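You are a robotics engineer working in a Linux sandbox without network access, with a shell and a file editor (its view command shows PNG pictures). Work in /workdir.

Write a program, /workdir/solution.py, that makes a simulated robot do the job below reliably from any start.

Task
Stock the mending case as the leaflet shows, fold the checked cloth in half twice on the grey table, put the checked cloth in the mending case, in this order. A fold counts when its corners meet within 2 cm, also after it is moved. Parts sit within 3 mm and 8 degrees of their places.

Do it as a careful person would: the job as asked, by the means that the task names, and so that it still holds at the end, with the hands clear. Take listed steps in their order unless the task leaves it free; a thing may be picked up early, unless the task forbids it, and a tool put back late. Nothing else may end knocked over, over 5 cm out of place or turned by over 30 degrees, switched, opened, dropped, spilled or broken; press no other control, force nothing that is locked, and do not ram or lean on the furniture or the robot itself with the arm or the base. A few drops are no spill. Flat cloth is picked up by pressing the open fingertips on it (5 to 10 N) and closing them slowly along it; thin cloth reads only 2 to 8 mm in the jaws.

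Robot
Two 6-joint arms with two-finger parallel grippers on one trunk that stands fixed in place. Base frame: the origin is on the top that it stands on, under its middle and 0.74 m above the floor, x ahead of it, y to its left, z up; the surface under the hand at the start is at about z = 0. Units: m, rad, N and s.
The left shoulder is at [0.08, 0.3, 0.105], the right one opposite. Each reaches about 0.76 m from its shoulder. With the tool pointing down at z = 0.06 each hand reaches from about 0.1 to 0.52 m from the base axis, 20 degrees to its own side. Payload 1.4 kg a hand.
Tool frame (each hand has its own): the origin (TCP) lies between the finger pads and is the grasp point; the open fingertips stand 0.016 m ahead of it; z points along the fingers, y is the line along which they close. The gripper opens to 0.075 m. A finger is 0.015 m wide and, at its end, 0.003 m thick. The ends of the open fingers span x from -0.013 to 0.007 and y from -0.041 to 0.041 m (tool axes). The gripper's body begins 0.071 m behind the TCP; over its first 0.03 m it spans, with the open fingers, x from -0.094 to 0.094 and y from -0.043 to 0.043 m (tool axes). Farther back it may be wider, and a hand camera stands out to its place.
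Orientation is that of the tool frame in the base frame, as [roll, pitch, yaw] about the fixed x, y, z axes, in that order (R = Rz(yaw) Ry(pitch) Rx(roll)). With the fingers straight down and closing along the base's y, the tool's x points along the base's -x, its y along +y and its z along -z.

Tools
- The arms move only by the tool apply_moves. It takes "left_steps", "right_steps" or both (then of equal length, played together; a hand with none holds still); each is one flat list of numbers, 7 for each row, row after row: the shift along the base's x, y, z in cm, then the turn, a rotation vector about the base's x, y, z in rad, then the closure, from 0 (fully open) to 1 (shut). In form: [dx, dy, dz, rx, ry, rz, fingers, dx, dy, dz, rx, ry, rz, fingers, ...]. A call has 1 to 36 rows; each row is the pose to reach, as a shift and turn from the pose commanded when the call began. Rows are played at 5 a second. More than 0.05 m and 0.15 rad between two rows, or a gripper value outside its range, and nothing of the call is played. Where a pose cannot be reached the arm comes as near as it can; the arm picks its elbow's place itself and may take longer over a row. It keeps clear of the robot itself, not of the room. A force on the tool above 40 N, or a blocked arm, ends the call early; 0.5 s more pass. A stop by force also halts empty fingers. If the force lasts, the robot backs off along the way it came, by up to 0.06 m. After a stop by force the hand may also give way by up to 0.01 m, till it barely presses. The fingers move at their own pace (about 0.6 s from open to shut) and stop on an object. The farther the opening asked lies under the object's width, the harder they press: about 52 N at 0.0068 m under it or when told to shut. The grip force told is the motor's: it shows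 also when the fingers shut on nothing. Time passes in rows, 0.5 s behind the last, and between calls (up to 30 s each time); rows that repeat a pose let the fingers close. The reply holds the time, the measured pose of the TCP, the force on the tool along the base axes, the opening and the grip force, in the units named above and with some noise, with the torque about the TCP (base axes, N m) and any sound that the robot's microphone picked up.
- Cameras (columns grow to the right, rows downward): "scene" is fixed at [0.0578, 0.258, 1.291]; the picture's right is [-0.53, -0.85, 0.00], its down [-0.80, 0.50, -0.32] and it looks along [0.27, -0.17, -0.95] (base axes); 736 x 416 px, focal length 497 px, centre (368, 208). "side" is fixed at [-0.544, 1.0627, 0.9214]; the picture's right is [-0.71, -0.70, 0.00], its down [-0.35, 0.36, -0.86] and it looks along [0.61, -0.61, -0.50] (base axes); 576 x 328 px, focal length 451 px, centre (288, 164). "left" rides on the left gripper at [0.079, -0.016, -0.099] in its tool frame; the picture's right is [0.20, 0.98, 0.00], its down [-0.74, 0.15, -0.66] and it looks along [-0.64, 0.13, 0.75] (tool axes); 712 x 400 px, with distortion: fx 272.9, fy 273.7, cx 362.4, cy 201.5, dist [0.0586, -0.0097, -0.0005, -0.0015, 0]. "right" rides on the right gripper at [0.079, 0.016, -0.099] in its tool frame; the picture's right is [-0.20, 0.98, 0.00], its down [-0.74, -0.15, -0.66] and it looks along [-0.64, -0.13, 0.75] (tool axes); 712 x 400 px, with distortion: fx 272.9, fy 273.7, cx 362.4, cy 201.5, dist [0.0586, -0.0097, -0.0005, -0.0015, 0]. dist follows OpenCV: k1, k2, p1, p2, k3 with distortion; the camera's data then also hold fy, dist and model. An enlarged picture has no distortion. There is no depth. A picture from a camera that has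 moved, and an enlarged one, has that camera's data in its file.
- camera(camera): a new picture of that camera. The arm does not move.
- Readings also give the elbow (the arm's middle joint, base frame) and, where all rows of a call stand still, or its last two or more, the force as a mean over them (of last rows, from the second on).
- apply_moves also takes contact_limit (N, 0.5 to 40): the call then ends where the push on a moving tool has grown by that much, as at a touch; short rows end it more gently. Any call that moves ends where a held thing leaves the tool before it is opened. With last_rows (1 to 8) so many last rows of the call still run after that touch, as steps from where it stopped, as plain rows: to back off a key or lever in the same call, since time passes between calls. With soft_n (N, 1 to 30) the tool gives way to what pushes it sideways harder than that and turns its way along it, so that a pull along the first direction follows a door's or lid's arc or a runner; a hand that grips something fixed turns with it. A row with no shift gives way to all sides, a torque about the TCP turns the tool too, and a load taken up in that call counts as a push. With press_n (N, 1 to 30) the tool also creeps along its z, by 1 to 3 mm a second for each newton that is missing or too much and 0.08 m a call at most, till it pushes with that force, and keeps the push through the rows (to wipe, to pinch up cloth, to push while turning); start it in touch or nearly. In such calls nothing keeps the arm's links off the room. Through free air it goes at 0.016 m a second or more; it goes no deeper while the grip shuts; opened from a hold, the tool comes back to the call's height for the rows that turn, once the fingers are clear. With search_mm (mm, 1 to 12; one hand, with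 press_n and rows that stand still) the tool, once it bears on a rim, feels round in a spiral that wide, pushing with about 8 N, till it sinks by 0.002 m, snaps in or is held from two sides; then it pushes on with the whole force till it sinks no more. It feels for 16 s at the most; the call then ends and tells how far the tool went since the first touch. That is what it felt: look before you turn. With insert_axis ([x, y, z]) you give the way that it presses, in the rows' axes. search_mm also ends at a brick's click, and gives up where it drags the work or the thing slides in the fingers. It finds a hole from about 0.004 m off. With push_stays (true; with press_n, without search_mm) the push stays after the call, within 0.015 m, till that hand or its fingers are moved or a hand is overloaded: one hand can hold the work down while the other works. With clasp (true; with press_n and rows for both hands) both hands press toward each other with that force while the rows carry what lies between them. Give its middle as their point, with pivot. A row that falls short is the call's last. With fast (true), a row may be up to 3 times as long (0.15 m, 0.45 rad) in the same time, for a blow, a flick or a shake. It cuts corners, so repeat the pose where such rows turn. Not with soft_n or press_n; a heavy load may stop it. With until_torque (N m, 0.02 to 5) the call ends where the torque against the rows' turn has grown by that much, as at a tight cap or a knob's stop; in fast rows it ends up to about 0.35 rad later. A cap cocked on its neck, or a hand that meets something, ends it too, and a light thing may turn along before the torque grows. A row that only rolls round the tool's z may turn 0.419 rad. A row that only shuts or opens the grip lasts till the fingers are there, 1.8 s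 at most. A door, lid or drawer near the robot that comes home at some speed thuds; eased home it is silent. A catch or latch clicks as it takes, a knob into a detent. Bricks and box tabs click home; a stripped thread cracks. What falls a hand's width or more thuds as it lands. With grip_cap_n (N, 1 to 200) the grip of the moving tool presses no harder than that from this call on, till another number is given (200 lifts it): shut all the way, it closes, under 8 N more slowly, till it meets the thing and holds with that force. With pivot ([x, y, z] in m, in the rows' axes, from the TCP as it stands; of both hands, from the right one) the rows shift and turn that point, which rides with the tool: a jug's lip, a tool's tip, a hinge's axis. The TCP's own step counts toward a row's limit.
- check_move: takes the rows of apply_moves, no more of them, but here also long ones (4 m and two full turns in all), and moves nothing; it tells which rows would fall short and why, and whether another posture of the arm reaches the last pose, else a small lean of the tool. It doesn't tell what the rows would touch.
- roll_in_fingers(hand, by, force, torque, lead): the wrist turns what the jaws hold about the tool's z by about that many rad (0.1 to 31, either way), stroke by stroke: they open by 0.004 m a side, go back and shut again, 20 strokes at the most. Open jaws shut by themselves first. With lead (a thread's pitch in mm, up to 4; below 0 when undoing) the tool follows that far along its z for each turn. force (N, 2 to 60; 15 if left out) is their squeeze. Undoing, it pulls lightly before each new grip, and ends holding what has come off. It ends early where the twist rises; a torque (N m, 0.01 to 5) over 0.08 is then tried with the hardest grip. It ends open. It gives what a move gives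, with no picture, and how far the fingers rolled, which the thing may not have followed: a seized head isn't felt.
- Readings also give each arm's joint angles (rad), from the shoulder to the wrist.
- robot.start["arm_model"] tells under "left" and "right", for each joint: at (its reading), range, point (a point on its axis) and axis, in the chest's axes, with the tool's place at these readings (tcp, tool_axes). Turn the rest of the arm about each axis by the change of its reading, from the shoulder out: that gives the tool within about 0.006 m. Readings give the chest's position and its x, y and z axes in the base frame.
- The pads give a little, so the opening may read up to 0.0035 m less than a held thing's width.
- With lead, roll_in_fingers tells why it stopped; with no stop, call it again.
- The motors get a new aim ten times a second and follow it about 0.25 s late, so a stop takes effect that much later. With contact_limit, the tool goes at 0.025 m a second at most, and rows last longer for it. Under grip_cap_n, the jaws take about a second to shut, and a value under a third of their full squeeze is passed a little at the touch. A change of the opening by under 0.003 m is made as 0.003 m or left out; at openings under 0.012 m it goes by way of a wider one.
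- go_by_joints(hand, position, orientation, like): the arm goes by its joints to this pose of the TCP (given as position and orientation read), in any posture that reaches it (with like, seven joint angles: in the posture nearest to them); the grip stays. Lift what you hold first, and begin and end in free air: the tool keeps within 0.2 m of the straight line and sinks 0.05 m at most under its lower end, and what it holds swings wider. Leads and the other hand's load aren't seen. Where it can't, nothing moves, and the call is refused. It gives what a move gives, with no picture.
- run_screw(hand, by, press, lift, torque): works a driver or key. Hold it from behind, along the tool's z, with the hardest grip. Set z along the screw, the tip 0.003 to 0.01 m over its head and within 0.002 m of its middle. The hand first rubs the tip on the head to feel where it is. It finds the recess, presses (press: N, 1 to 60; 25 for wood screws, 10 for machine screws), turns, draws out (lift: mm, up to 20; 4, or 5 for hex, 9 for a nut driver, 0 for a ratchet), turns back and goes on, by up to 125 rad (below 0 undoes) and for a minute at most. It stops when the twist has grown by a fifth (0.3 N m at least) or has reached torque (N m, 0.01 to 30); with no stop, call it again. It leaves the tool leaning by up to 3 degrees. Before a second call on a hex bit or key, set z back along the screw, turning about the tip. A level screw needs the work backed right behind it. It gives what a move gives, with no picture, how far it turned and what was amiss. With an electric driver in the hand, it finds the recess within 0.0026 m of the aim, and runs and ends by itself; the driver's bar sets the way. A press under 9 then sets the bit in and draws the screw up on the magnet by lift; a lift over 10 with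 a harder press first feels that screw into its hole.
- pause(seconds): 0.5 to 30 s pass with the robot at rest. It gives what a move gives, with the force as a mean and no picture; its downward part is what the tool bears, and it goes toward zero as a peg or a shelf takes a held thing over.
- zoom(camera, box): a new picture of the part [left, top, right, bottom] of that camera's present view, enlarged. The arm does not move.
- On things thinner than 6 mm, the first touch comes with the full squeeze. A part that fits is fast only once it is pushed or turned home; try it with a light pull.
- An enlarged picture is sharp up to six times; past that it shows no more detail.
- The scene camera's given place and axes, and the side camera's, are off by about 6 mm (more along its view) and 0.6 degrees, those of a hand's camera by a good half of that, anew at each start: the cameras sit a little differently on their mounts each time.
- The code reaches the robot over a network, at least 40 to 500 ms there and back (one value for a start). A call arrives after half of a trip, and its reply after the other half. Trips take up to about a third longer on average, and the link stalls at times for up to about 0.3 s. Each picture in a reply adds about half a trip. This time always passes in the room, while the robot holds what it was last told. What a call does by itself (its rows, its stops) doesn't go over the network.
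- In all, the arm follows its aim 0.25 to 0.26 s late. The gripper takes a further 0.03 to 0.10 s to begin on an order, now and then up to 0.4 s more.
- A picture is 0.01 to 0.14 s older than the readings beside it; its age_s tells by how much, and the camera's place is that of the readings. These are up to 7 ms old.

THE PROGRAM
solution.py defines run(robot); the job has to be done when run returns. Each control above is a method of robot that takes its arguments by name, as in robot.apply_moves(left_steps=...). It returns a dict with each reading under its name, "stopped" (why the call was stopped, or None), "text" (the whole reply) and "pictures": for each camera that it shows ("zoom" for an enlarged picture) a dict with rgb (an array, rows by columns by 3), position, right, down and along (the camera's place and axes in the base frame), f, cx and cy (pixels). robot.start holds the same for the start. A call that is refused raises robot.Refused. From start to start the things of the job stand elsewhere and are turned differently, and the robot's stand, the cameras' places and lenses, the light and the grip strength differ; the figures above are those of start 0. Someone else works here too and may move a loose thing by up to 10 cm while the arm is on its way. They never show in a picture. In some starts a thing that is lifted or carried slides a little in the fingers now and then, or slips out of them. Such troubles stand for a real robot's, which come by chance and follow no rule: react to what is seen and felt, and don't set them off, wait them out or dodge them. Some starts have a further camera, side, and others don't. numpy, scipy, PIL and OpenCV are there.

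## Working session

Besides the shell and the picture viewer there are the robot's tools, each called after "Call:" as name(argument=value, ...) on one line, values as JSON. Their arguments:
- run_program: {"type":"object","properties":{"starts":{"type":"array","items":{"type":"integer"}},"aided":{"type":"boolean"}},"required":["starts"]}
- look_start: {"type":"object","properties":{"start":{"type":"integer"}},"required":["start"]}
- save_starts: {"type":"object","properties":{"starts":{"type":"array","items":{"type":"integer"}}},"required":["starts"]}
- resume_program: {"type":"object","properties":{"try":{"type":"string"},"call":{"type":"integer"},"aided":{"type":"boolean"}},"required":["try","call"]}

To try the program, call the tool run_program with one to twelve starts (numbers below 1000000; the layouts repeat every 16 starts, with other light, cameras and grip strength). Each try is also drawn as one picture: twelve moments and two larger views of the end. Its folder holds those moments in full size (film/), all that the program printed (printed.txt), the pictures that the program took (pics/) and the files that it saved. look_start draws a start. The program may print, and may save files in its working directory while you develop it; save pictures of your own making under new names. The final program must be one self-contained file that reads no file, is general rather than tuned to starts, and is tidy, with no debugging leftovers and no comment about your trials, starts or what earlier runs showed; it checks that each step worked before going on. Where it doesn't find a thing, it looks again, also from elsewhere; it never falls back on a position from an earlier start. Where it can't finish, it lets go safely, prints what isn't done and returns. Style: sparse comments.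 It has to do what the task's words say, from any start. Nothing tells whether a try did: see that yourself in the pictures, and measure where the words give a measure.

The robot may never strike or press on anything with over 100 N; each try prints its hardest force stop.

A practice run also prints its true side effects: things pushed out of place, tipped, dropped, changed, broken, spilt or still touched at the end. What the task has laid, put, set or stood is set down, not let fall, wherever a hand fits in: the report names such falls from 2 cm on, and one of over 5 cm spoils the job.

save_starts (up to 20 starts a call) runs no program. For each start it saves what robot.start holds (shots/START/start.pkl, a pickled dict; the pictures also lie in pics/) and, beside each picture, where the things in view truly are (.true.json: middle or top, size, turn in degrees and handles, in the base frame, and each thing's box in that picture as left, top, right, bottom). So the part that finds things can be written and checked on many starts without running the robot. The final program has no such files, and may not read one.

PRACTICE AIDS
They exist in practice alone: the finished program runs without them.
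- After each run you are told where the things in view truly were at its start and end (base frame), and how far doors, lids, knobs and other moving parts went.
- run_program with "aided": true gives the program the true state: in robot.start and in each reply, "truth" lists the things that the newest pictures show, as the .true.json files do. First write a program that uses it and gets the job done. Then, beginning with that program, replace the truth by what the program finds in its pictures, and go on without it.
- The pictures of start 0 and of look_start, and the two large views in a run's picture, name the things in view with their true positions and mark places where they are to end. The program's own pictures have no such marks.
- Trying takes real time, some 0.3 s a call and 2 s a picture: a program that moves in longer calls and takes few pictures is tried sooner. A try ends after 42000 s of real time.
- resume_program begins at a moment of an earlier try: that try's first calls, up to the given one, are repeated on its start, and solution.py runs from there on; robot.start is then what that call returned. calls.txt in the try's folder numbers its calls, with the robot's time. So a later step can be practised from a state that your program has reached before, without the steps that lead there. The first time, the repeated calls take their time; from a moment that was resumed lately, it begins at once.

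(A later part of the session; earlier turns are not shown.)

```bash
cd /workdir && python3 - <<'E'
p='/workdir/src/3_room.py'; s=open(p).read()
s=s.replace("self.parts = {}","self.parts = []").replace("for part in self.parts.values() if part.name != without]","for part in self.parts if part is not without]")
s+='''
    def in_sight(self, part, eyes):
        """From which places nothing stands before the part."""
        rays = part.middle + unit(eyes - part.middle)[:, None] * np.arange(.02, .16, .01)[:, None]
        return np.minimum(self.distance(rays, part), body_distance(rays)).min(1) > .008

    def free_spots(self, step):
        spots = apply(self.table, grid(span(TABLE_HALF[0], step), span(TABLE_HALF[1], step), [0]))
        near = [self.far_distance(spots), body_distance(spots), case_distance(apply(inverse(self.case), spots))]
        return spots[np.min(near, 0) > .002]
'''
open(p,'w').write(s)
p='/workdir/src/dev_hooks.py'; s=open(p).read()
s=s.replace("parts={k: (p.foot, p.axis) for k, p in rig.room.parts.items()}","parts=[(p.name, p.foot, p.axis, p.known) for p in rig.room.parts]")
open(p,'w').write(s)
p='/workdir/src/4_parts.py'; s=open(p).read()
s=s.replace("name, SHAPES[name], foot, axis, merit\n","name, SHAPES[name], foot, axis, merit\n        self.known = False\n    def __repr__(self): return f'{self.name}{np.round(self.foot * 1000, 1)}{np.round(self.axis, 2)}{self.merit:.2f}'  #D\n")
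open(p,'w').write(s)
p='/workdir/src/5_robot.py'; s=open(p).read()
s=s.replace("BULK = np","FRICTION = np.array([.004, .012, .011, .011, .005, .003])\nBULK = np")
s=s.replace('''    def set_opening(''','''    def make_up(self, target):
        """Push each joint on towards the target by what friction holds it back."""
        goal, joints, wanted = self.true_joints(self.aim), self.joints, backward(self.root, target)
        miss = wanted - joints
        lead = np.sign(miss) * np.maximum(np.sign(miss) * (goal - joints), .6 * FRICTION)
        self.glide(forward(self.root, np.where(abs(miss) > .002, wanted + lead, goal)))

    def come_down_to(self, target, lead=None):
        """Reach the target from above with all joints turning as they will further down.

        Returns how far the joints trail, which is the lead for the next time.
        """
        wanted = backward(self.root, target)
        stroke = wanted - backward(self.root, shifted(target, .008 * Z))
        stroke[0], stroke[4:] = .012, 0
        if lead is None:
            lead = np.sign(stroke) * FRICTION
        start, end = wanted - stroke - lead * (stroke != 0) + lead * (stroke == 0), wanted + lead
        self.follow(line(self.goal, forward(self.root, start))
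                    + list(forward(self.root, start + np.outer([0, .5, .75, .9, 1, 1], end - start))))
        return end - self.joints

    def set_opening(''')
open(p,'w').write(s)
E
cat > src/6_stock.py <<'E'


# ---------------------------------------------------------------- stocking

ORDER = ('pin pot', 'tape measure', 'thimble', 'needle tube', 'teal', 'orange', 'pink', 'grey', 'brown')
PINCH = np.array([0, 0, .009])
UPRIGHT = np.array([50, 50, 200, 300, 300, 300])
LOOSE = np.array([200, 200, 200, 8, 8, 8])


def around(part, spare):
    return part.middle + grid(*[[-1, 1]] * 3) * (abs(part.axis) * part.shape.height / 2 + part.shape.radius * .7 + spare)


def backed(tools, distance):
    return tools @ pose(-distance * Z)


class Stocker:
    """Finds the parts and sets them into the case with the right hand."""

    def __init__(self, rig):
        self.rig, self.room, self.arm = rig, rig.room, rig.right
        self.spots = self.room.free_spots(.003)
        self.unseen = np.ones(len(self.spots))
        self.searches = 0

    def detect(self, view, spots, names=ORDER):
        view = view.reduced(2500 / np.median(view.scale(spots))) if len(spots) else view
        return distinct([part for name in names for part in find_standing(view, name, spots, 5)])

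    def note(self, view, within=np.inf):
        """Add what is new in the view to the room."""
        near = (norm(self.spots - view.eye) < within) & view.shows(view.project(self.spots + .02 * Z))
        self.unseen[near] *= .2
        for part in self.detect(view, self.spots[near]):
            if part.merit > .42 and all(old.distance(part.middle) > .012 for old in self.room.parts):
                self.room.parts.append(part)
                dev('noted', part)  #D

    def search(self):
        """Look where least has been seen, in turn with the scene camera and with the hand."""
        arm = self.arm
        interest = self.unseen * np.exp(-(norm(self.spots - apply(self.room.case, [.1, -.18, 0])) / .45) ** 4)
        sample = self.rig.random.choice(self.spots, 300, p=interest / interest.sum())
        if self.searches % 3 == 0:
            arm.stand_aside(sample)
            for x in (-.08, .25):
                self.note(self.rig.look(apply(self.room.case, [x, -.16, 0] + grid([-.19, .19], [-.22, .22], [0]))))
        else:
            tools = np.concatenate([arm.viewpoints(spot, (.24, .34), 25, .03) for spot in sample[:30]])
            tools = tools[tools[:, 2, 3] > .11]
            local = apply(inverse(tools @ arm.mount), sample)
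            shares = arm.camera.pixels(local) / arm.camera.size
            covered = ((shares > .06) & (shares < [.94, .5])).all(-1) & (norm(local) < .4)
            arm.go_to_any(tools[np.argsort(-covered.sum(1))])
            self.note(arm.look(), .5)
        self.searches += 1

    def inspect(self, part):
        """Name a part from a close and slanting view, or strike it off."""
        arm = self.arm
        tools = arm.viewpoints(part.middle, (.19, .3), 600)
        tools = tools[tools[:, 2, 3] > .1]
        eyes = place(tools @ arm.mount)
        steepness = np.maximum(unit(eyes - part.middle)[:, 2] - .8, 0)
        arm.go_to_any(tools[np.argsort(arm.effort(tools) + 40 * steepness - 6 * self.room.in_sight(part, eyes))])
        self.room.parts.remove(part)
        found = self.detect(arm.look(around(part, .025)), part.foot * [1, 1, 0] + grid(span(.018, .003), span(.018, .003), [0]))
        dev('inspected', part, found)  #D
        if found and found[0].merit > .5:
            for old in self.room.parts:
                old.known &= old.name != found[0].name
            self.room.parts[:] = [old for old in self.room.parts if norm(old.middle - found[0].middle) > .017]
            self.room.parts.append(found[0])
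            found[0].known = True

    def find(self, name):
        def likelihood(part):
            return part.merit + (part.name == name) + 2 * (part.name in THREADS and name in THREADS or part.name == name)

        last_search = self.searches + 9
        for _ in range(40):
            for part in self.room.parts:
                if part.known and part.name == name:
                    return part
            doubtful = [part for part in self.room.parts if not part.known and likelihood(part) > 2]
            if doubtful:
                self.inspect(max(doubtful, key=likelihood))
            elif self.searches < last_search:
                self.search()
        raise Trouble('it was not found')

    def seat(self, name, mouth=False):
        x, y, top, bottom = SEATS[name]
        return apply(self.room.case, [x, y, top if mouth else bottom])

    def holds(self, part, leans, spare, without=None):
        """Tool poses that hold an upright part, with their leans and costs, the cheapest first."""
        arm = self.arm
        turns, leans = grid(span(2, .1), leans).T
        matrices = hand_down(heading(arm.outward(part.foot)) + turns, leans)
        tools = pose(part.foot + (part.shape.reach + TIP - PINCH[2]) * Z - matrices @ PINCH, matrices)
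        room = np.min([arm.clearance(each, part.shape.width + spare, without=without)
                       for each in (tools, backed(tools, .025), backed(tools, .05), shifted(tools, .04 * Z))], 0)
        costs = 2 * abs(leans - .1) + .4 * abs(turns) + .02 / np.clip(room, 1e-4, .012)
        order = [i for i in np.argsort(costs) if room[i] > .001]
        return tools[order], leans[order], costs[order]

    def choose_grasp(self, part):
        """A grasp, its opening, and whether the part can go to its seat in that grasp."""
        all_leans = np.arange(-.5, .81, .1)
        _, leans, costs = self.holds(Part(part.name, self.seat(part.name)), all_leans, .008, part)
        seat_costs = dict(zip(leans[::-1], costs[::-1]))
        options = [(cost + seat_costs.get(lean, 50) + .02 / spare, tool, spare)
                   for spare in (.028, .016) for tool, lean, cost in zip(*self.holds(part, all_leans, spare, part))]
        for cost, tool, spare in sorted(options, key=lambda option: option[0])[:60]:
            opening = part.shape.width + spare
            dev('grasp', cost, backward(self.arm.root, tool), 'lean', np.arccos(-tool[2, 2]), spare)  #D
            return tool, opening, cost < 50
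        raise Trouble('it cannot be reached')

    def sight(self, part, reach):
        """The upright part as the hand camera sees it now; it is struck off if it has gone."""
        view = self.arm.look(around(part, reach + .006))
        rough = view.reduced(2500 / view.scale(part.middle))
        guess = best_guess(rough, part.name, part.foot + grid(span(reach, .002), span(reach, .002), span(.006, .006)), part.axis)
        guess = best_guess(rough, part.name, guess.foot + grid(*[span(.004, .001)] * 3), part.axis)
        fitted = fit_part(view, guess, UPRIGHT, .002) if guess.merit > .2 else guess
        dev('sighted', part, guess, fitted)  #D
        if fitted.merit < .35:
            self.room.parts.remove(part)
            self.unseen[norm(self.spots - part.foot) < .13], self.searches = 1, 0
            raise Trouble('it is no longer where it was')
        shift, part.foot = fitted.foot - part.foot, fitted.foot
        return shift

    def pick(self, part, grasp, opening):
        arm = self.arm
        arm.set_opening(opening)
        arm.travel(backed(grasp, .05))
        grasp = shifted(grasp, self.sight(part, .016))
        arm.make_up(backed(grasp, .045))
        arm.glide(backed(grasp, .002), .01)
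        for _ in range(3):
            grasp = shifted(grasp, self.sight(part, .008))
            miss = apply(inverse(grasp) @ arm.tool, PINCH) - PINCH
            dev('grasp miss', miss * 1000)  #D
            if (abs(miss) < .002).all():
                break
            arm.make_up(grasp)
        arm.set_opening(part.shape.width - .002, 5, grip_cap_n=25)
        arm.set_opening(0, 1)
        if abs(arm.gap - part.shape.width + .001) > .005:
            raise Trouble('the fingers did not close on it')
        self.room.parts.remove(part)
        arm.held = part.moved(inverse(arm.tool))
        arm.held.foot[1] = 0
        arm.glide(shifted(arm.goal, .022 * Z), .008)
        self.check_hold()

    def check_hold(self):
        """Measure how the part sits in the fingers."""
        arm, held = self.arm, self.arm.held
        if arm.gap < held.shape.width - .006:
            raise Trouble('it slipped out of the fingers')
        view = arm.look(around(held.moved(arm.tool), .008))
        fitted = fit_part(view, held.moved(arm.tool), LOOSE, .002)
        if fitted.merit < .55:
            slides = grid(span(.012, .0015), span(.6, .075), span(.018, .0015))
            axes = rot(slides * Y) @ held.axis
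            feet = held.middle + slides * [1, 0, 1] - axes * held.shape.height / 2
            guess = best_guess(view.reduced(2000 / view.scale(fitted.middle)), held.name, apply(arm.tool, feet),
                               axes @ arm.tool[:3, :3].T)
            fitted = max(fitted, fit_part(view, guess, LOOSE, .002), key=lambda part: part.merit)
        dev('held', fitted.moved(inverse(arm.tool)))  #D
        if fitted.merit < .3:
            raise Trouble('it is not seen in the fingers')
        arm.held = fitted.moved(inverse(arm.tool))

    def held_in_case(self):
        """The held part in the case's frame, and that frame as the arm has it just now."""
        arm = self.arm
        self.check_hold()
        view, part = arm.look(), arm.held.moved(arm.tool)
        camera = fit_case(view, self.room.case, .004, [part, *self.room.parts])
        if camera is None:
            raise Trouble('the case is not where it was')
        case = view.frame @ inverse(camera)
        dev('in case', part.moved(inverse(case)), 'off', (part.moved(inverse(case)).foot - SEATS[part.name][:3]) * 1000, 'drift', (apply(case, SEATS[part.name][:3]) - self.seat(part.name, True)) * 1000)  #D
        return part.moved(inverse(case)), case

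    def standing_poses(self, foot):
        """Tool poses that stand the held part there, the best first."""
        arm, held = self.arm, self.arm.held
        turns = span(2, .1)
        matrices = hand_down(heading(arm.outward(foot)) + turns, np.arctan2(-held.axis[0], -held.axis[2]))
        tools = pose(foot - matrices @ held.foot, matrices)
        room = np.min([arm.clearance(each, held.shape.width + .008)
                       for each in (tools, backed(tools, .025), backed(tools, .05), shifted(tools, .04 * Z))], 0)
        order = np.argsort(.4 * abs(turns) + .02 / np.clip(room, 1e-4, .012))
        dev('standing', turns[order[0]], room[order[0]])  #D
        return tools[order[room[order] > 0]]

    def insert(self):
        arm, name = self.arm, self.arm.held.name
        x, y, top, bottom = SEATS[name]
        arm.go_to_any(shifted(self.standing_poses(self.seat(name)), (top - bottom + .016) * Z))
        lead = None
        for attempt in range(6):
            part, case = self.held_in_case()
            miss = [x, y, top + .003] - part.foot
            tilt = np.cross(part.axis, Z)
            if attempt == 5 or lead is not None and norm(miss[:2]) < .0004 + .0001 * attempt and abs(miss[2]) < .002:
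                break
            foot = apply(case, part.foot)
            turn = rot(case[:3, :3] @ tilt * (norm(tilt) > .025))
            lead = arm.come_down_to(pose(foot + case[:3, :3] @ miss, turn) @ pose(-foot) @ arm.tool, lead)
        start, depth = arm.tool, part.foot[2] - bottom
        arm.glide(shifted(arm.goal, -(depth + .004) * Z), .004)
        dev('sunk', (place(arm.tool) - place(start)) * 1000, 'of', depth * 1000)  #D
        part, case = self.held_in_case()
        if part.foot[2] > bottom + .002:
            arm.follow([arm.goal] * 8, press_n=8, search_mm=4, insert_axis=[0, 0, -1])
            part, case = self.held_in_case()
        self.release()
        seen = self.room.parts[-1]
        view = arm.look()
        camera = fit_case(view, self.room.case, .004, self.room.parts)
        view = arm.look(around(seen, .008))
        if camera is not None:
            view.frame = self.room.case @ camera
        seen = fit_part(view, Part(name, self.seat(name)), LOOSE)
        dev('SEATED', seen, (seen.foot - self.seat(name)) * 1000)  #D
        self.room.parts[-1].foot, self.room.parts[-1].axis = self.seat(name), Z

    def release(self):
        arm, part = self.arm, self.arm.held.moved(self.arm.tool)
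        arm.set_opening(part.shape.width + .01, 3)
        arm.held, part.known = None, True
        self.room.parts.append(part)
        arm.glide(backed(arm.goal, .055), .01)
        if norm(place(arm.goal) - place(arm.tool)) > .009:
            arm.retake_aim()

    def stock(self, name):
        for _ in range(3):
            try:
                part = self.find(name)
                grasp, opening, direct = self.choose_grasp(part)
                self.pick(part, grasp, opening)
                self.insert()
                return
            except (Trouble, Stopped) as trouble:
                dev('TROUBLE', name, trouble)  #D
                if self.arm.held is not None:
                    raise
                self.arm.set_opening(.06)
                self.arm.glide(backed(self.arm.goal, .04))
E
cat > x/stock.py <<'E'
def run(robot):
    rig=Rig(robot); learn_room(rig); st=Stocker(rig)
    try:
        for name in ORDER:
            save_state(st,rig,name[:4].strip()); st.stock(name)
        rig.right.stand_aside(apply(rig.room.case,rectangle(-.02,.06,.1,0))); rig.look(apply(rig.room.case,rectangle(-.03,.08,.12,.02)))
        save_state(st,rig,'stocked')
    except Exception: dev('CRASH',traceback.format_exc())
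E
python3 build.py x/stock.py
```

```text
1484 lines
```

Call:
run_program(starts=[0], aided=true)

```text
start 0: the program ran to its end; ended at 349 s after 195 calls; force stops 0; side effects: mk thimble is still touched; picture: runs/011_start0/film.png
truly, at the start (base frame, m): cotton spool middle [0.608, -0.289, 0.017], turned -85.0 degrees; cotton spool middle [0.57, -0.341, 0.017], turned -99.0 degrees; cotton spool middle [0.171, -0.197, 0.017], turned 55.0 degrees; cotton spool middle [0.337, -0.315, 0.017], turned 88.0 degrees; cotton spool middle [0.617, -0.213, 0.017], turned -111.0 degrees; pin pot middle [0.293, -0.381, 0.013], turned 149.0 degrees; thimble middle [0.333, -0.47, 0.011], turned -112.0 degrees; needle tube middle [0.398, -0.299, 0.031], turned 33.0 degrees; tape measure middle [0.475, -0.467, 0.008], turned -158.0 degrees; checked cloth middle [0.386, 0.232, 0.001], its own corners [[0.227, 0.417, 0.002], [0.205, 0.084, 0.001], [0.536, 0.055, 0.001], [0.559, 0.388, 0.001]], 100% lying open; grey table top [0.348, 0.08, 0.0], turned -90.0 degrees; mending case top [0.441, -0.142, 0.005], turned -90.0 degrees; mending case middle [0.398, -0.142, 0.017], turned -90.0 degrees; mending kit leaflet middle [0.647, 0.203, 0.143], turned -90.0 degrees
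truly, at the end (base frame, m): cotton spool middle [0.608, -0.289, 0.017], turned -85.0 degrees; cotton spool middle [0.57, -0.341, 0.017], turned -99.0 degrees; cotton spool middle [0.171, -0.197, 0.017], turned 55.0 degrees; cotton spool middle [0.337, -0.315, 0.017], turned 88.0 degrees; cotton spool middle [0.617, -0.213, 0.017], turned -111.0 degrees; pin pot middle [0.302, -0.157, 0.021], turned 173.0 degrees; thimble middle [0.295, -0.052, 0.026], turned -91.0 degrees; needle tube middle [0.398, -0.299, 0.031], turned 33.0 degrees; tape measure middle [0.302, -0.223, 0.016], turned -152.0 degrees; checked cloth middle [0.386, 0.232, 0.001], its own corners [[0.227, 0.417, 0.002], [0.205, 0.084, 0.001], [0.536, 0.055, 0.001], [0.559, 0.388, 0.001]], 100% lying open; grey table top [0.348, 0.08, 0.0], turned -90.0 degrees; mending case top [0.441, -0.142, 0.005], turned -90.0 degrees; mending case middle [0.398, -0.142, 0.017], turned -90.0 degrees; mending kit leaflet middle [0.647, 0.203, 0.143], turned -90.0 degrees
```

```bash
cd /workdir && cat > lg <<'E'
#!/bin/bash
# lg RUN [pattern] : level-1 log lines
grep -v "^[0-9]* [0-9]*s     " /workdir/runs/$1/log.txt | tr -s ' ' | sed 's/\[ /[/g' | grep -E "${2:-.}" | cut -c1-${W:-200}
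E
chmod +x lg; ./lg 011_start0 | tail -n +8 | head -90
```

```text
37 61s calibrated right [-5.5 -5.2 1.1 -41.4 -13.3 -14. -1.6 -3.7 1.6 8.2 6.8 0.6 -5.4 1.4 1.8 -3.1 -4. -0. ] rms [2.6854 1.0837 1.1089 1.9854 2.2909 1.6006]
40 66s calibrated right [-6. -6.6 -1.9 -39.1 -13.3 -14.5 -1.7 -3.6 1.5 7.7 6.6 0.6 -5.6 1.3 1.2 -4.7 -2.3 -0. ] rms [2.6609 1.1446 1.1961 1.9848 2.1456 1.6775]
40 66s STATE pin
43 72s noted pin pot[296.3 -379.2 0. ][0. 0. 1.]0.77
43 72s noted needle tube[400.9 -296.7 0. ][0. 0. 1.]0.65
43 72s noted teal[174.4 -195.8 0. ][0. 0. 1.]0.64
43 72s noted thimble[335.7 -467. 0. ][0. 0. 1.]0.62
43 72s noted brown[340.9 -313. 0. ][0. 0. 1.]0.59
44 72s noted tape measure[477.7 -465.3 0. ][0. 0. 1.]0.89
44 72s noted grey[620.4 -211.6 0. ][0. 0. 1.]0.81
44 72s noted brown[573.1 -338.8 0. ][0. 0. 1.]0.70
44 72s noted pink[611.8 -287.6 0. ][0. 0. 1.]0.70
47 79s inspected pin pot[296.3 -379.2 0. ][0. 0. 1.]0.77 [pin pot[296.3 -380.2 0. ][0. 0. 1.]0.86]
47 79s grasp 5.6 [-0.3262 0.0859 0.5567 -0.7389 -0.0038 -0.0008] lean 0.1 0.028
51 86s sighted pin pot[296.3 -380.2 0. ][0. 0. 1.]0.86 pin pot[298.3 -381.2 -2. ][0. 0. 1.]0.85 pin pot[297.9 -381.5 -2.5][0. -0. 1.]0.88
54 90s sighted pin pot[297.9 -381.5 -2.5][0. 0. 1.]0.86 pin pot[297.9 -381.5 -2.5][0. 0. 1.]0.89 pin pot[297.4 -381.6 -1.8][0. -0. 1.]0.85
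54 90s grasp miss [-3.2 0.3 -5.4]
56 93s sighted pin pot[297.4 -381.6 -1.8][0. 0. 1.]0.86 pin pot[297.4 -381.6 -1.8][0. 0. 1.]0.90 pin pot[297.2 -381.4 -1.5][0. -0. 1.]0.88
56 93s grasp miss [1.8397 0.5837 1.0726]
60 100s held pin pot[0.1 -0.1 26.7][-0.1 0. -0.99]0.64
60 100s standing -0.5 0.0061
63 105s held pin pot[1.4 -0.1 28.3][-0.11 0. -0.99]0.63
64 105s in case pin pot[39.5 -15.1 31. ][0.01 -0.02 1. ]0.63 off [-1.5 0.9 20. ] drift [0.6841 0.3716 -0.482 ]
66 109s held pin pot[1.5 -0. 28.1][-0.11 -0. -0.99]0.58
67 109s in case pin pot[39.9 -17. 12.6][0.01 -0.02 1. ]0.58 off [-1.1458 -0.9878 1.6458] drift [0.3676 0.7991 -0.3801]
69 113s held pin pot[1.5 -0. 28.2][-0.11 0. -0.99]0.60
70 113s in case pin pot[43. -15.6 14.2][0.01 -0.02 1. ]0.60 off [2.0254 0.4275 3.1914] drift [0.4616 0.2941 -0.5406]
72 117s held pin pot[1.5 -0. 28.2][-0.11 -0. -0.99]0.62
73 117s in case pin pot[39.6 -15.8 13.9][0.01 -0.02 1. ]0.62 off [-1.422 0.2337 2.8521] drift [0.4351 0.508 -0.392 ]
75 121s held pin pot[1.5 -0.1 28.2][-0.11 0. -0.99]0.62
76 121s in case pin pot[41.5 -16.8 14.6][0.01 -0.02 1. ]0.62 off [0.5 -0.8 3.6] drift [0.2914 0.504 -0.4489]
78 125s held pin pot[1.5 -0. 28.2][-0.11 -0. -0.99]0.63
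79 125s in case pin pot[41.7 -15.5 14.8][0.01 -0.02 1. ]0.63 off [0.7 0.5 3.8] drift [0.4317 0.4334 -0.5205]
80 128s sunk [-1.1 1.2 -5.9] of 7.8
81 128s held pin pot[1.4 -0.1 28.2][-0.11 0. -0.99]0.60
82 128s in case pin pot[40.5 -14.4 9.1][0. -0.02 1. ]0.60 off [-0.4597 1.5981 -1.9032] drift [0.4668 0.504 -0.685 ]
84 147s held pin pot[1.5 -0.1 28.2][-0.11 0. -0.99]0.59
85 147s in case pin pot[41.3 -13.2 9. ][-0.03 -0.05 1. ]0.59 off [0.2516 2.8418 -2.0096] drift [0.4933 -0.3896 -0.7505]
90 154s SEATED pin pot[308. -155.9 4.4][-0.05 -0.08 1. ]0.45 [3.0321 0.1862 -2.5503]
90 154s STATE tape
93 160s inspected tape measure[477.7 -465.3 0. ][0. 0. 1.]0.89 [tape measure[478.7 -470.3 0. ][0. 0. 1.]0.93]
93 160s grasp 9.5 [-0.3689 0.8849 -0.6119 -0.3651 -0.0316 -0.2829] lean 0.1 0.028
97 168s sighted tape measure[478.7 -470.3 0. ][0. 0. 1.]0.93 tape measure[478.7 -468.3 -1. ][0. 0. 1.]0.94 tape measure[479.3 -467.9 -2.5][0. 0. 1.]0.73
100 172s sighted tape measure[479.3 -467.9 -2.5][0. 0. 1.]0.93 tape measure[479.3 -467.9 -1.5][0. 0. 1.]0.95 tape measure[479.3 -467.3 -1.9][0. 0. 1.]0.77
100 172s grasp miss [-0.9 -3.2 -8.6]
102 175s sighted tape measure[479.3 -467.3 -1.9][0. 0. 1.]0.93 tape measure[480.3 -466.3 -1.9][0. 0. 1.]0.95 tape measure[479.9 -465.6 -1.4][0. 0. 1.]0.71
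102 175s grasp miss [1.3263 -2.6121 2.6033]
104 177s sighted tape measure[479.9 -465.6 -1.4][0. 0. 1.]0.93 tape measure[479.9 -465.6 -1.4][0. 0. 1.]0.94 tape measure[480. -465.5 -1.4][0. -0. 1.]0.70
104 177s grasp miss [2.2393 -0.4077 2.5744]
109 186s held tape measure[3.5 -0.1 23.5][-0.13 0.01 -0.99]0.70
109 186s standing -0.3 0.0032
112 191s held tape measure[3.9 -0.1 23.1][-0.14 0.02 -0.99]0.66
113 191s in case tape measure[40.2 -82.4 28.4][0.02 0.01 1. ]0.66 off [-0.8 1.6 17.4] drift [0.9365 -0.569 0.0977]
115 195s held tape measure[4.1 0.2 22.6][-0.14 -0.02 -0.99]0.64
116 195s in case tape measure[40.1 -84.7 12.6][0.01 -0.03 1. ]0.64 off [-0.8848 -0.6538 1.5521] drift [0.5317 -0.1184 -0.0716]
118 199s held tape measure[4. 0.2 22.6][-0.14 -0.02 -0.99]0.66
119 199s in case tape measure[39.5 -83.2 12.8][0.01 -0.01 1. ]0.66 off [-1.5312 0.8272 1.7899] drift [0.7024 -0.16 -0.1938]
121 203s held tape measure[4.2 0.1 22.8][-0.15 -0. -0.99]0.68
122 203s in case tape measure[41.8 -84.5 14.7][0.02 0.01 1. ]0.68 off [0.8 -0.5 3.7] drift [0.5382 0.0723 -0.0193]
124 207s held tape measure[4.2 0.2 22.8][-0.16 -0.01 -0.99]0.66
125 207s in case tape measure[42.3 -84.7 14.5][0.02 0.01 1. ]0.66 off [1.3 -0.7 3.5] drift [0.5768 -0.026 0.0402]
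127 211s held tape measure[4.1 0.2 22.6][-0.14 -0.01 -0.99]0.66
128 211s in case tape measure[39.3 -83.1 13.1][0.01 0. 1. ]0.66 off [-1.7207 0.9274 2.1027] drift [0.7913 -0.3152 -0.0839]
129 214s sunk [1.5953 1.1984 -2.1753] of 6.1
130 214s held tape measure[4.1 0.2 22.5][-0.14 -0.02 -0.99]0.68
131 214s in case tape measure[40.9 -82. 11.2][0. -0.01 1. ]0.68 off [-0.1071 2.0417 0.2346] drift [0.8 -0.1607 -0.3467]
133 233s held tape measure[4.1 0.3 22.5][-0.14 -0.03 -0.99]0.68
134 233s in case tape measure[41.3 -81.2 11.1][-0.02 -0.03 1. ]0.68 off [0.2677 2.8343 0.0757] drift [0.657 -0.4347 -0.3874]
139 240s SEATED tape measure[304.7 -224.9 6.4][0.15 0.14 0.98]0.50 [-0.198 -0.8101 -0.6093]
139 240s STATE thim
142 246s inspected thimble[335.7 -467. 0. ][0. 0. 1.]0.62 [thimble[335.7 -472. 0. ][0. 0. 1.]0.91]
142 246s grasp 6.3 [-0.5241 0.351 0.2291 -0.669 -0.0392 -0.3699] lean 0.1 0.028
146 253s sighted thimble[335.7 -472. 0. ][0. 0. 1.]0.91 thimble[338.7 -471. -4. ][0. 0. 1.]0.76 thimble[336.3 -470.5 0.7][-0. -0. 1.]0.71
149 257s sighted thimble[336.3 -470.5 0.7][0. 0. 1.]0.91 thimble[346.3 -478.5 7.7][0. 0. 1.]0.00 thimble[346.3 -478.5 7.7][0. 0. 1.]0.00
149 257s TROUBLE thimble it is no longer where it was
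154 268s noted thimble[365.4 -412.9 0. ][0. 0. 1.]0.61
158 275s inspected thimble[365.4 -412.9 0. ][0. 0. 1.]0.61 [thimble[366.4 -413.9 0. ][0. 0. 1.]0.89]
158 275s grasp 6.1 [-0.3545 0.3635 0.2112 -0.6709 -0.0037 -0.0006] lean 0.1 0.028
162 283s sighted thimble[366.4 -413.9 0. ][0. 0. 1.]0.89 thimble[367.4 -416.9 -4. ][0. 0. 1.]0.75 thimble[366.4 -415.6 -0.1][-0. -0. 1.]0.62
165 288s sighted thimble[366.4 -415.6 -0.1][0. 0. 1.]0.89 thimble[368.4 -417.6 -5.1][0. 0. 1.]0.86 thimble[366.2 -416.7 -1.3][-0. -0. 1.]0.82
165 288s grasp miss [-1. 0.2 -7.3]
167 290s sighted thimble[366.2 -416.7 -1.3][0. 0. 1.]0.89 thimble[368.2 -417.7 -4.3][0. 0. 1.]0.85 thimble[366.3 -416.9 -1. ][-0. -0. 1.]0.85
167 290s grasp miss [-0.0701 0.2062 0.3169]
171 297s held thimble[1.8 0. 26.5][-0.1 0.03 -0.99]0.59
171 297s standing -0.5 0.0055
174 303s held thimble[-0. -0.3 28.4][-0.08 -0.02 -1. ]0.50
175 303s in case thimble[43.2 90.3 43.5][-0.01 -0.04 1. ]0.50 off [1.2 0.3 20.5] drift [0.2938 0.7234 -0.4761]
177 307s held thimble[-0.9 -0.8 33.9][-0.37 -0.06 -0.93]0.56
178 307s in case thimble[42.4 90.2 21.5][0.29 0.03 0.96]0.56 off [0.3761 0.241 -1.5487] drift [-0.1854 0.8512 -0.5293]
180 312s held thimble[-1.1 -0.8 34.2][-0.38 -0.06 -0.92]0.59
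```

```bash
cd /workdir && ./lg 011_start0 | tail -n 22 | cut -c1-170; grep -E "search_mm|grip_cap" runs/011_start0/log.txt | tr -s ' '; sed -n '/^56 /,/^62 /p' runs/011_start0/log.txt | grep move | tr -s ' '; cat > sv.py <<'E'
"""sv.py RUN cols width callnumbers... : montage of views by call number"""
from devlib import *
V=runviews(sys.argv[1]); ims=[]
for a in sys.argv[4:]:
    lo,hi=(list(map(int,a.split('-')))*2)[:2]
    for m in V:
        if lo<=m['n']<=hi:
            im=cv2.imread(m['file']); cv2.putText(im,f"{m['n']} {m['who'][-1]}",(3,18),0,.6,(0,255,255),2); ims.append(im)
mont(ims,'v/a.png',int(sys.argv[2]),int(sys.argv[3]))
E
python3 sv.py 011_start0 3 600 56 78 79 84 90 127 133 139 171 174 177 178
```

```text
190 325s in case thimble[43.4 90.7 28.2][0. 0.03 1. ]0.53 off [1.4 0.7 5.2] drift [-0.2601 0.6584 -0.3579]
191 329s sunk [-0.7 -0.3 -16. ] of 17.2
192 329s held thimble[-3.2 -1.5 33.5][-0.18 0.02 -0.98]0.44
193 329s in case thimble[44.6 90.7 13.6][-0.2 0.04 0.98]0.44 off [2.6 0.7 -9.4] drift [0.0325 0.6163 -0.6988]
195 348s held thimble[-3.4 -3.1 34.2][-0.27 0.11 -0.96]0.29
195 348s TROUBLE thimble it is not seen in the fingers
195 348s CRASH Traceback (most recent call last):
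 File "solution.py", line 1481, in run
 save_state(st,rig,name[:4].strip()); st.stock(name)
 ~~~~~~~~^^^^^^
 File "solution.py", line 1425, in stock
 self.insert()
 ~~~~~~~~~~~^^
 File "solution.py", line 1398, in insert
 part, case = self.held_in_case()
 ~~~~~~~~~~~~~~~~~^^
 File "solution.py", line 1357, in held_in_case
 self.check_hold()
 ~~~~~~~~~~~~~~~^^
 File "solution.py", line 1351, in check_hold
 raise Trouble('it is not seen in the fingers')
<run_path>.Trouble: it is not seen in the fingers
57 96s move r 7 {'grip_cap_n': 25} [ 295. -379.9 25.2] F [-0.8, 0.6, 1.0] gap 0.0283 10.6
83 147s move r 8 {'press_n': 8, 'search_mm': 4, 'insert_axis': [0, 0, -1]} [ 303.3 -154.8 36.3] F [-1.1, -0.5, 10.3] gap 0.0276 23.5 the right tool went since the first touch: [-0.0002, 0.0004, -0.0002]
106 182s move r 7 {'grip_cap_n': 25} [ 480.1 -465.1 23.5] F [0.1, 0.1, 1.4] gap 0.0348 6.4
132 233s move r 8 {'press_n': 8, 'search_mm': 4, 'insert_axis': [0, 0, -1]} [ 306.2 -221.8 33.6] F [-1.3, 0.3, 9.2] gap 0.0348 24.2 the right tool went since the first touch: [-0.0003, 0.0005, -0.0001]
168 294s move r 7 {'grip_cap_n': 25} [ 365.3 -416.2 26.2] F [-0.1, -0.5, 0.5] gap 0.0168 14.6
194 348s move r 8 {'press_n': 8, 'search_mm': 4, 'insert_axis': [0, 0, -1]} [292.8 -50.2 37.7] F [-1.1, -0.8, 9.5] gap 0.0156 25.6 the right tool went since the first touch: [0.0001, -0.0002, -0.0009]
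57 96s move r 7 {'grip_cap_n': 25} [ 295. -379.9 25.2] F [-0.8, 0.6, 1.0] gap 0.0283 10.6
58 98s move r 3 [ 295. -379.8 25.2] F [-1.2, -0.1, 1.0] gap 0.0281 24.2
59 100s move r 4 [ 293.1 -378.9 37.6] F [-0.4, 0.0, -1.0] gap 0.0281 24.5
62 105s move r 14 [ 302.6 -155.2 58.9] F [0.1, -0.5, 1.2] gap 0.0276 23.2
```

View /workdir/v/a.png

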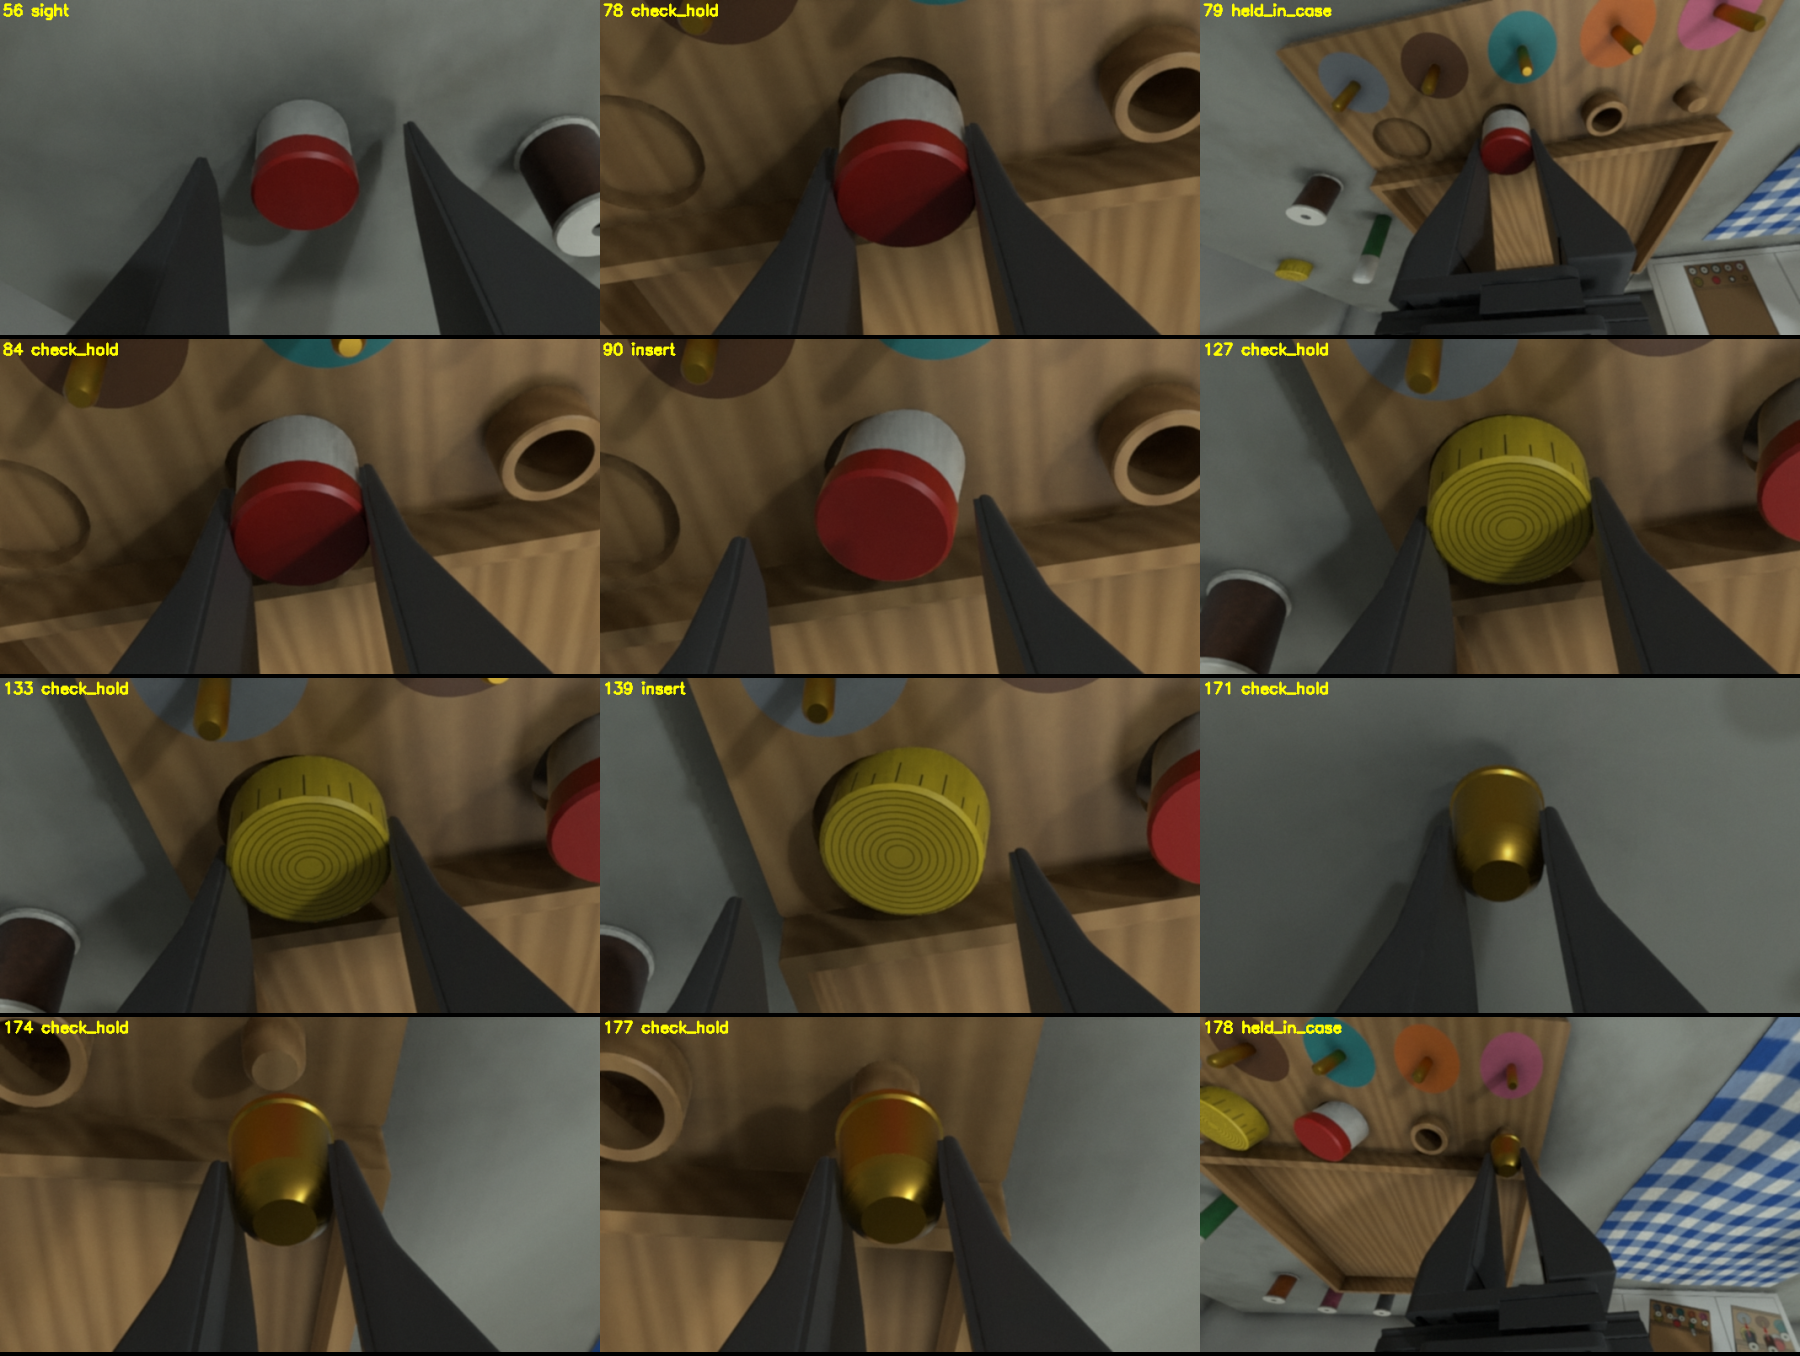

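```bash
cd /workdir && cat > x/fric.py <<'E'
def run(robot):
    rig=Rig(robot); arm=rig.right; out={}
    T=pose([.27,-.2,.1],hand_down(.2,.1)); arm.glide(T); q0=backward(arm.root,T)
    def go(qs): arm.follow(list(forward(arm.root,np.array(qs))))
    stroke=q0-backward(arm.root,shifted(T,.008*Z)); stroke[0]=.012; stroke[4:]=0
    lead=np.sign(stroke)*FRICTION; rng=np.random.default_rng(0)
    for name,prof in (('fast',[0,0,.5,.75,.9,1,1]),('slow',[0,0,.4,.6,.7,.78,.84,.89,.93,.96,.98,1,1]),('step',[0,0,.6,.6,1,1])):
        for i in range(10):
            q=q0+rng.normal(0,.004,6)*(stroke!=0); s=q-stroke-lead; e=q+lead
            go(s+np.outer(prof,e-s)); out.setdefault(name,[]).append((q,arm.joints))
    for name,n,a in (('dither12',12,2.),('dither24',24,2.)):
        for i in range(10):
            q=q0+rng.normal(0,.004,6); amp=np.linspace(a,.3,n)*(-1)**np.arange(n)
            go(q+np.outer(np.r_[amp,0,0],FRICTION*[1,1,-1,1,1,0])); out.setdefault(name,[]).append((q,arm.joints))
    for j in range(5):
        for a in (1,1.3,1.6,2,2.5):
            for sgn in (1,-1):
                q=arm.joints; e=np.eye(6)[j]*FRICTION*a*sgn
                go([q,q+e,q]); out.setdefault(f'pulse{j}',[]).append((e[j],arm.joints-q))
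    pickle.dump(out,open('fric.pkl','wb'))
E
python3 build.py x/fric.py
```

```text
1496 lines
```

Call:
run_program(starts=[1,9], aided=true)

```text
start 1: the program ran to its end; ended at 224 s after 104 calls; force stops 0; side effects: none; picture: runs/012_start1/film.png
truly, at the start (base frame, m): cotton spool middle [0.13, -0.549, 0.017], turned 121.0 degrees; cotton spool middle [0.202, -0.575, 0.017], turned -163.0 degrees; cotton spool middle [0.37, -0.457, 0.017], turned -91.0 degrees; cotton spool middle [0.022, -0.419, 0.017], turned 75.0 degrees; cotton spool middle [0.473, -0.537, 0.017], turned 107.0 degrees; pin pot middle [0.28, -0.479, 0.013], turned 41.0 degrees; thimble middle [0.557, -0.437, 0.011], turned 62.0 degrees; needle tube middle [0.431, -0.588, 0.031], turned 64.0 degrees; tape measure middle [0.617, -0.387, 0.008], turned 70.0 degrees; checked cloth middle [0.334, 0.078, 0.001], its own corners [[0.124, 0.201, 0.002], [0.21, -0.121, 0.001], [0.533, -0.041, 0.001], [0.446, 0.281, 0.001]], 100% lying open; grey table top [0.298, -0.07, 0.0], turned -90.0 degrees; mending case top [0.391, -0.292, 0.005], turned -90.0 degrees; mending case middle [0.348, -0.292, 0.017], turned -90.0 degrees; mending kit leaflet middle [0.614, 0.014, 0.143], turned -91.0 degrees
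truly, at the end (base frame, m): cotton spool middle [0.13, -0.549, 0.017], turned 121.0 degrees; cotton spool middle [0.202, -0.575, 0.017], turned -163.0 degrees; cotton spool middle [0.37, -0.457, 0.017], turned -91.0 degrees; cotton spool middle [0.022, -0.419, 0.017], turned 75.0 degrees; cotton spool middle [0.473, -0.537, 0.017], turned 107.0 degrees; pin pot middle [0.28, -0.479, 0.013], turned 41.0 degrees; thimble middle [0.557, -0.437, 0.011], turned 62.0 degrees; needle tube middle [0.431, -0.588, 0.031], turned 64.0 degrees; tape measure middle [0.617, -0.387, 0.008], turned 70.0 degrees; checked cloth middle [0.334, 0.078, 0.001], its own corners [[0.124, 0.201, 0.002], [0.21, -0.121, 0.001], [0.533, -0.041, 0.001], [0.446, 0.281, 0.001]], 100% lying open; grey table top [0.298, -0.07, 0.0], turned -90.0 degrees; mending case top [0.391, -0.292, 0.005], turned -90.0 degrees; mending case middle [0.348, -0.292, 0.017], turned -90.0 degrees; mending kit leaflet middle [0.614, 0.014, 0.143], turned -91.0 degrees

start 9: the program ran to its end; ended at 254 s after 104 calls; force stops 0; side effects: none; picture: runs/012_start9/film.png
truly, at the start (base frame, m): cotton spool middle [0.367, -0.557, 0.017], turned -92.0 degrees; cotton spool middle [0.422, -0.606, 0.017], turned 103.0 degrees; cotton spool middle [0.454, -0.67, 0.017], turned 170.0 degrees; cotton spool middle [0.14, -0.508, 0.017], turned 2.0 degrees; cotton spool middle [0.188, -0.489, 0.017], turned 12.0 degrees; pin pot middle [0.661, -0.443, 0.013], turned 84.0 degrees; thimble middle [0.395, -0.515, 0.011], turned 91.0 degrees; needle tube middle [0.45, -0.559, 0.031], turned -173.0 degrees; tape measure middle [0.298, -0.525, 0.008], turned -175.0 degrees; checked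 cloth middle [0.336, 0.042, 0.001], its own corners [[0.105, 0.118, 0.002], [0.256, -0.179, 0.001], [0.555, -0.034, 0.001], [0.404, 0.264, 0.001]], 100% lying open; grey table top [0.348, -0.12, 0.0], turned -90.0 degrees; mending case top [0.441, -0.342, 0.005], turned -90.0 degrees; mending kit leaflet middle [0.66, 0.069, 0.143], turned -92.0 degrees; mending case middle [0.398, -0.342, 0.017], turned -90.0 degrees
truly, at the end (base frame, m): cotton spool middle [0.367, -0.557, 0.017], turned -92.0 degrees; cotton spool middle [0.422, -0.606, 0.017], turned 103.0 degrees; cotton spool middle [0.454, -0.67, 0.017], turned 170.0 degrees; cotton spool middle [0.14, -0.508, 0.017], turned 2.0 degrees; cotton spool middle [0.188, -0.489, 0.017], turned 12.0 degrees; pin pot middle [0.661, -0.443, 0.013], turned 84.0 degrees; thimble middle [0.395, -0.515, 0.011], turned 91.0 degrees; needle tube middle [0.45, -0.559, 0.031], turned -173.0 degrees; tape measure middle [0.298, -0.525, 0.008], turned -175.0 degrees; checked cloth middle [0.336, 0.042, 0.001], its own corners [[0.105, 0.118, 0.002], [0.256, -0.179, 0.001], [0.555, -0.034, 0.001], [0.404, 0.264, 0.001]], 100% lying open; grey table top [0.348, -0.12, 0.0], turned -90.0 degrees; mending case top [0.441, -0.342, 0.005], turned -90.0 degrees; mending case middle [0.398, -0.342, 0.017], turned -90.0 degrees; mending kit leaflet middle [0.66, 0.069, 0.143], turned -92.0 degrees
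```

```bash
cd /workdir && cat > t13.py <<'E'
from devlib import *
for f in sorted(glob.glob(f'runs/{sys.argv[1]}*/fric.pkl')):
  for k,v in pickle.load(open(f,'rb')).items():
    if k.startswith('pulse'): j=int(k[5]); print(k,' '.join(f'{a*1000:.0f}:{d[j]*1000:.1f}' for a,d in v)); continue
    a,b=map(np.array,zip(*v)); e=(b-a)*1000; p=(place(forward(ROOTS['right'],b))-place(forward(ROOTS['right'],a)))*1000
    print(k,e.mean(0).round(1),e.std(0).round(1),'xyz',p.mean(0).round(1),p.std(0).round(2))
E
python3 t13.py 012
```

```text
fast [ 1.8  3.1  4.2 -0.7 -3.4 -0.2] [2.2 2.1 1.7 1.7 1.1 1.5] xyz [-1.3  0.5 -1.6] [0.36 0.5  0.59]
slow [-1.1  2.6  4.9 -0.5 -2.6 -1.7] [2.  2.1 2.7 2.6 0.8 1.3] xyz [-1.2 -0.4 -1.7] [0.3  0.62 0.52]
step [ 1.2  0.1  8.2 -1.1 -1.6  0.4] [2.5 3.4 3.6 2.  0.9 1.1] xyz [-2.  -0.3 -1.9] [0.46 0.63 0.42]
dither12 [ 1.4 -0.   2.6  1.2  0.3  0.1] [0.8 1.5 2.  1.4 1.5 2.5] xyz [-1.  -0.1 -0.6] [0.48 0.3  0.43]
dither24 [1.5 0.  2.3 0.2 2.3 1. ] [1.5 1.5 1.5 1.3 1.4 1.4] xyz [-0.6 -0.3 -0.6] [0.3  0.28 0.27]
pulse0 4:0.3 -4:0.0 5:-1.8 -5:-0.2 6:1.5 -6:0.5 8:-1.1 -8:0.0 10:1.8 -10:1.6
pulse1 12:1.6 -12:0.0 16:-0.1 -16:0.5 19:5.2 -19:-0.3 24:11.6 -24:-5.1 30:11.7 -30:-10.9
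pulse2 11:-0.0 -11:1.4 14:5.0 -14:-1.0 18:3.0 -18:-0.7 22:6.9 -22:-1.8 27:13.8 -27:-2.3
pulse3 11:0.0 -11:0.0 14:3.9 -14:-2.7 18:2.9 -18:-1.4 22:11.2 -22:-5.3 27:4.4 -27:-4.5
pulse4 5:1.5 -5:-1.0 7:1.0 -7:-0.0 8:-0.1 -8:-0.9 10:1.0 -10:-1.0 12:1.0 -12:0.0
fast [-2.3  1.4  5.4 -2.8 -5.9 -2.9] [2.4 3.6 3.6 3.  0.9 1.9] xyz [-0.9 -0.  -1.6] [0.59 0.56 0.44]
slow [-1.7  1.1  6.6 -3.3 -4.  -2.4] [1.6 2.6 2.8 2.5 1.1 2.3] xyz [-1.  -0.2 -1.8] [0.49 0.33 0.59]
step [ 1.   0.4  7.3 -3.1 -3.2 -0.3] [1.6 3.4 3.8 3.2 0.7 0.8] xyz [-1.4  0.2 -1.8] [0.42 0.5  0.59]
dither12 [ 0.7 -1.   2.9 -1.5 -0.  -1.1] [1.7 2.6 2.1 1.8 1.8 2.2] xyz [-0.4 -0.1 -0.5] [0.34 0.32 0.23]
dither24 [-0.8  0.1  2.4 -0.6  0.3 -1.2] [1.5 1.2 1.6 1.5 1.5 1.9] xyz [-0.3 -0.5 -0.6] [0.55 0.28 0.27]
pulse0 4:0.7 -4:1.6 5:0.0 -5:-0.5 6:-0.4 -6:-1.9 8:-0.7 -8:3.1 10:-0.4 -10:-0.7
pulse1 12:-0.3 -12:-0.1 16:-0.4 -16:0.3 19:-0.5 -19:-9.3 24:2.8 -24:-10.1 30:6.6 -30:-11.7
pulse2 11:8.2 -11:0.1 14:6.2 -14:-0.8 18:6.5 -18:-1.3 22:16.0 -22:-1.0 27:17.3 -27:1.3
pulse3 11:2.5 -11:-0.3 14:4.3 -14:-0.0 18:1.6 -18:-3.8 22:8.3 -22:-5.4 27:3.7 -27:-12.1
pulse4 5:2.2 -5:0.0 7:-0.0 -7:-0.1 8:-0.1 -8:-1.9 10:-0.0 -10:-0.8 12:-0.2 -12:-0.1
```

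```bash
cd /workdir && python3 - <<'E'
p='/workdir/src/4_parts.py'; s=open(p).read()
s=s.replace("(9.1, .2, FAR, FOOT_SEEN, 0), (5.9, 21.5, FAR, TOP_SEEN, 0)]","(9.1, .2, FAR, FOOT_SEEN, 0), (4.7, 22, FAR, TOP_SEEN, 0),\n     (4.7, 22, NEAR, ALWAYS, 0)]")
open(p,'w').write(s)
E
cat > t14.py <<'E'
from devlib import *
V=runviews('011_start0'); ims=[]
for m in V:
    if m['n'] in (60,78,109,127,171,177):
        v=load(m); p=Part(*m['held']).moved(m['tool']); f=fit_part(v,p,np.array([200,200,200,300,300,300]),.002); print(m['n'],f.moved(inverse(m['tool'])))
        im=np.clip(bgr(v)*1.6,0,255).astype(np.uint8); im[v.free<.5,0]+=50; pts,tan,sh=f.outline(v.eye)
        found,px,ac=v.edges(pts[sh],tan[sh],.0005); dots(im,v.project(pts[sh]),r=1); dots(im,px,(255,0,255),1); ims.append(im[20:380,170:540])
cv2.imwrite('v/a.png',cv2.resize(np.vstack([np.hstack(ims[::2]),np.hstack(ims[1::2])]),None,fx=1.4,fy=1.4))
E
python3 t14.py
```

```text
60 pin pot[ 0.  -0.1 26.7][-0.1  0.  -1. ]0.64
78 pin pot[ 1.5 -0.  28.2][-0.11 -0.   -0.99]0.63
109 tape measure[ 3.1 -0.  24. ][-0.11  0.01 -0.99]0.61
127 tape measure[ 4.4  0.2 22.3][-0.16 -0.01 -0.99]0.62
171 thimble[ 3.   0.3 24.2][-0.1 -0.  -1. ]0.59
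177 thimble[ 3.3  0.7 23.4][-0.08 -0.02 -1.  ]0.61
```

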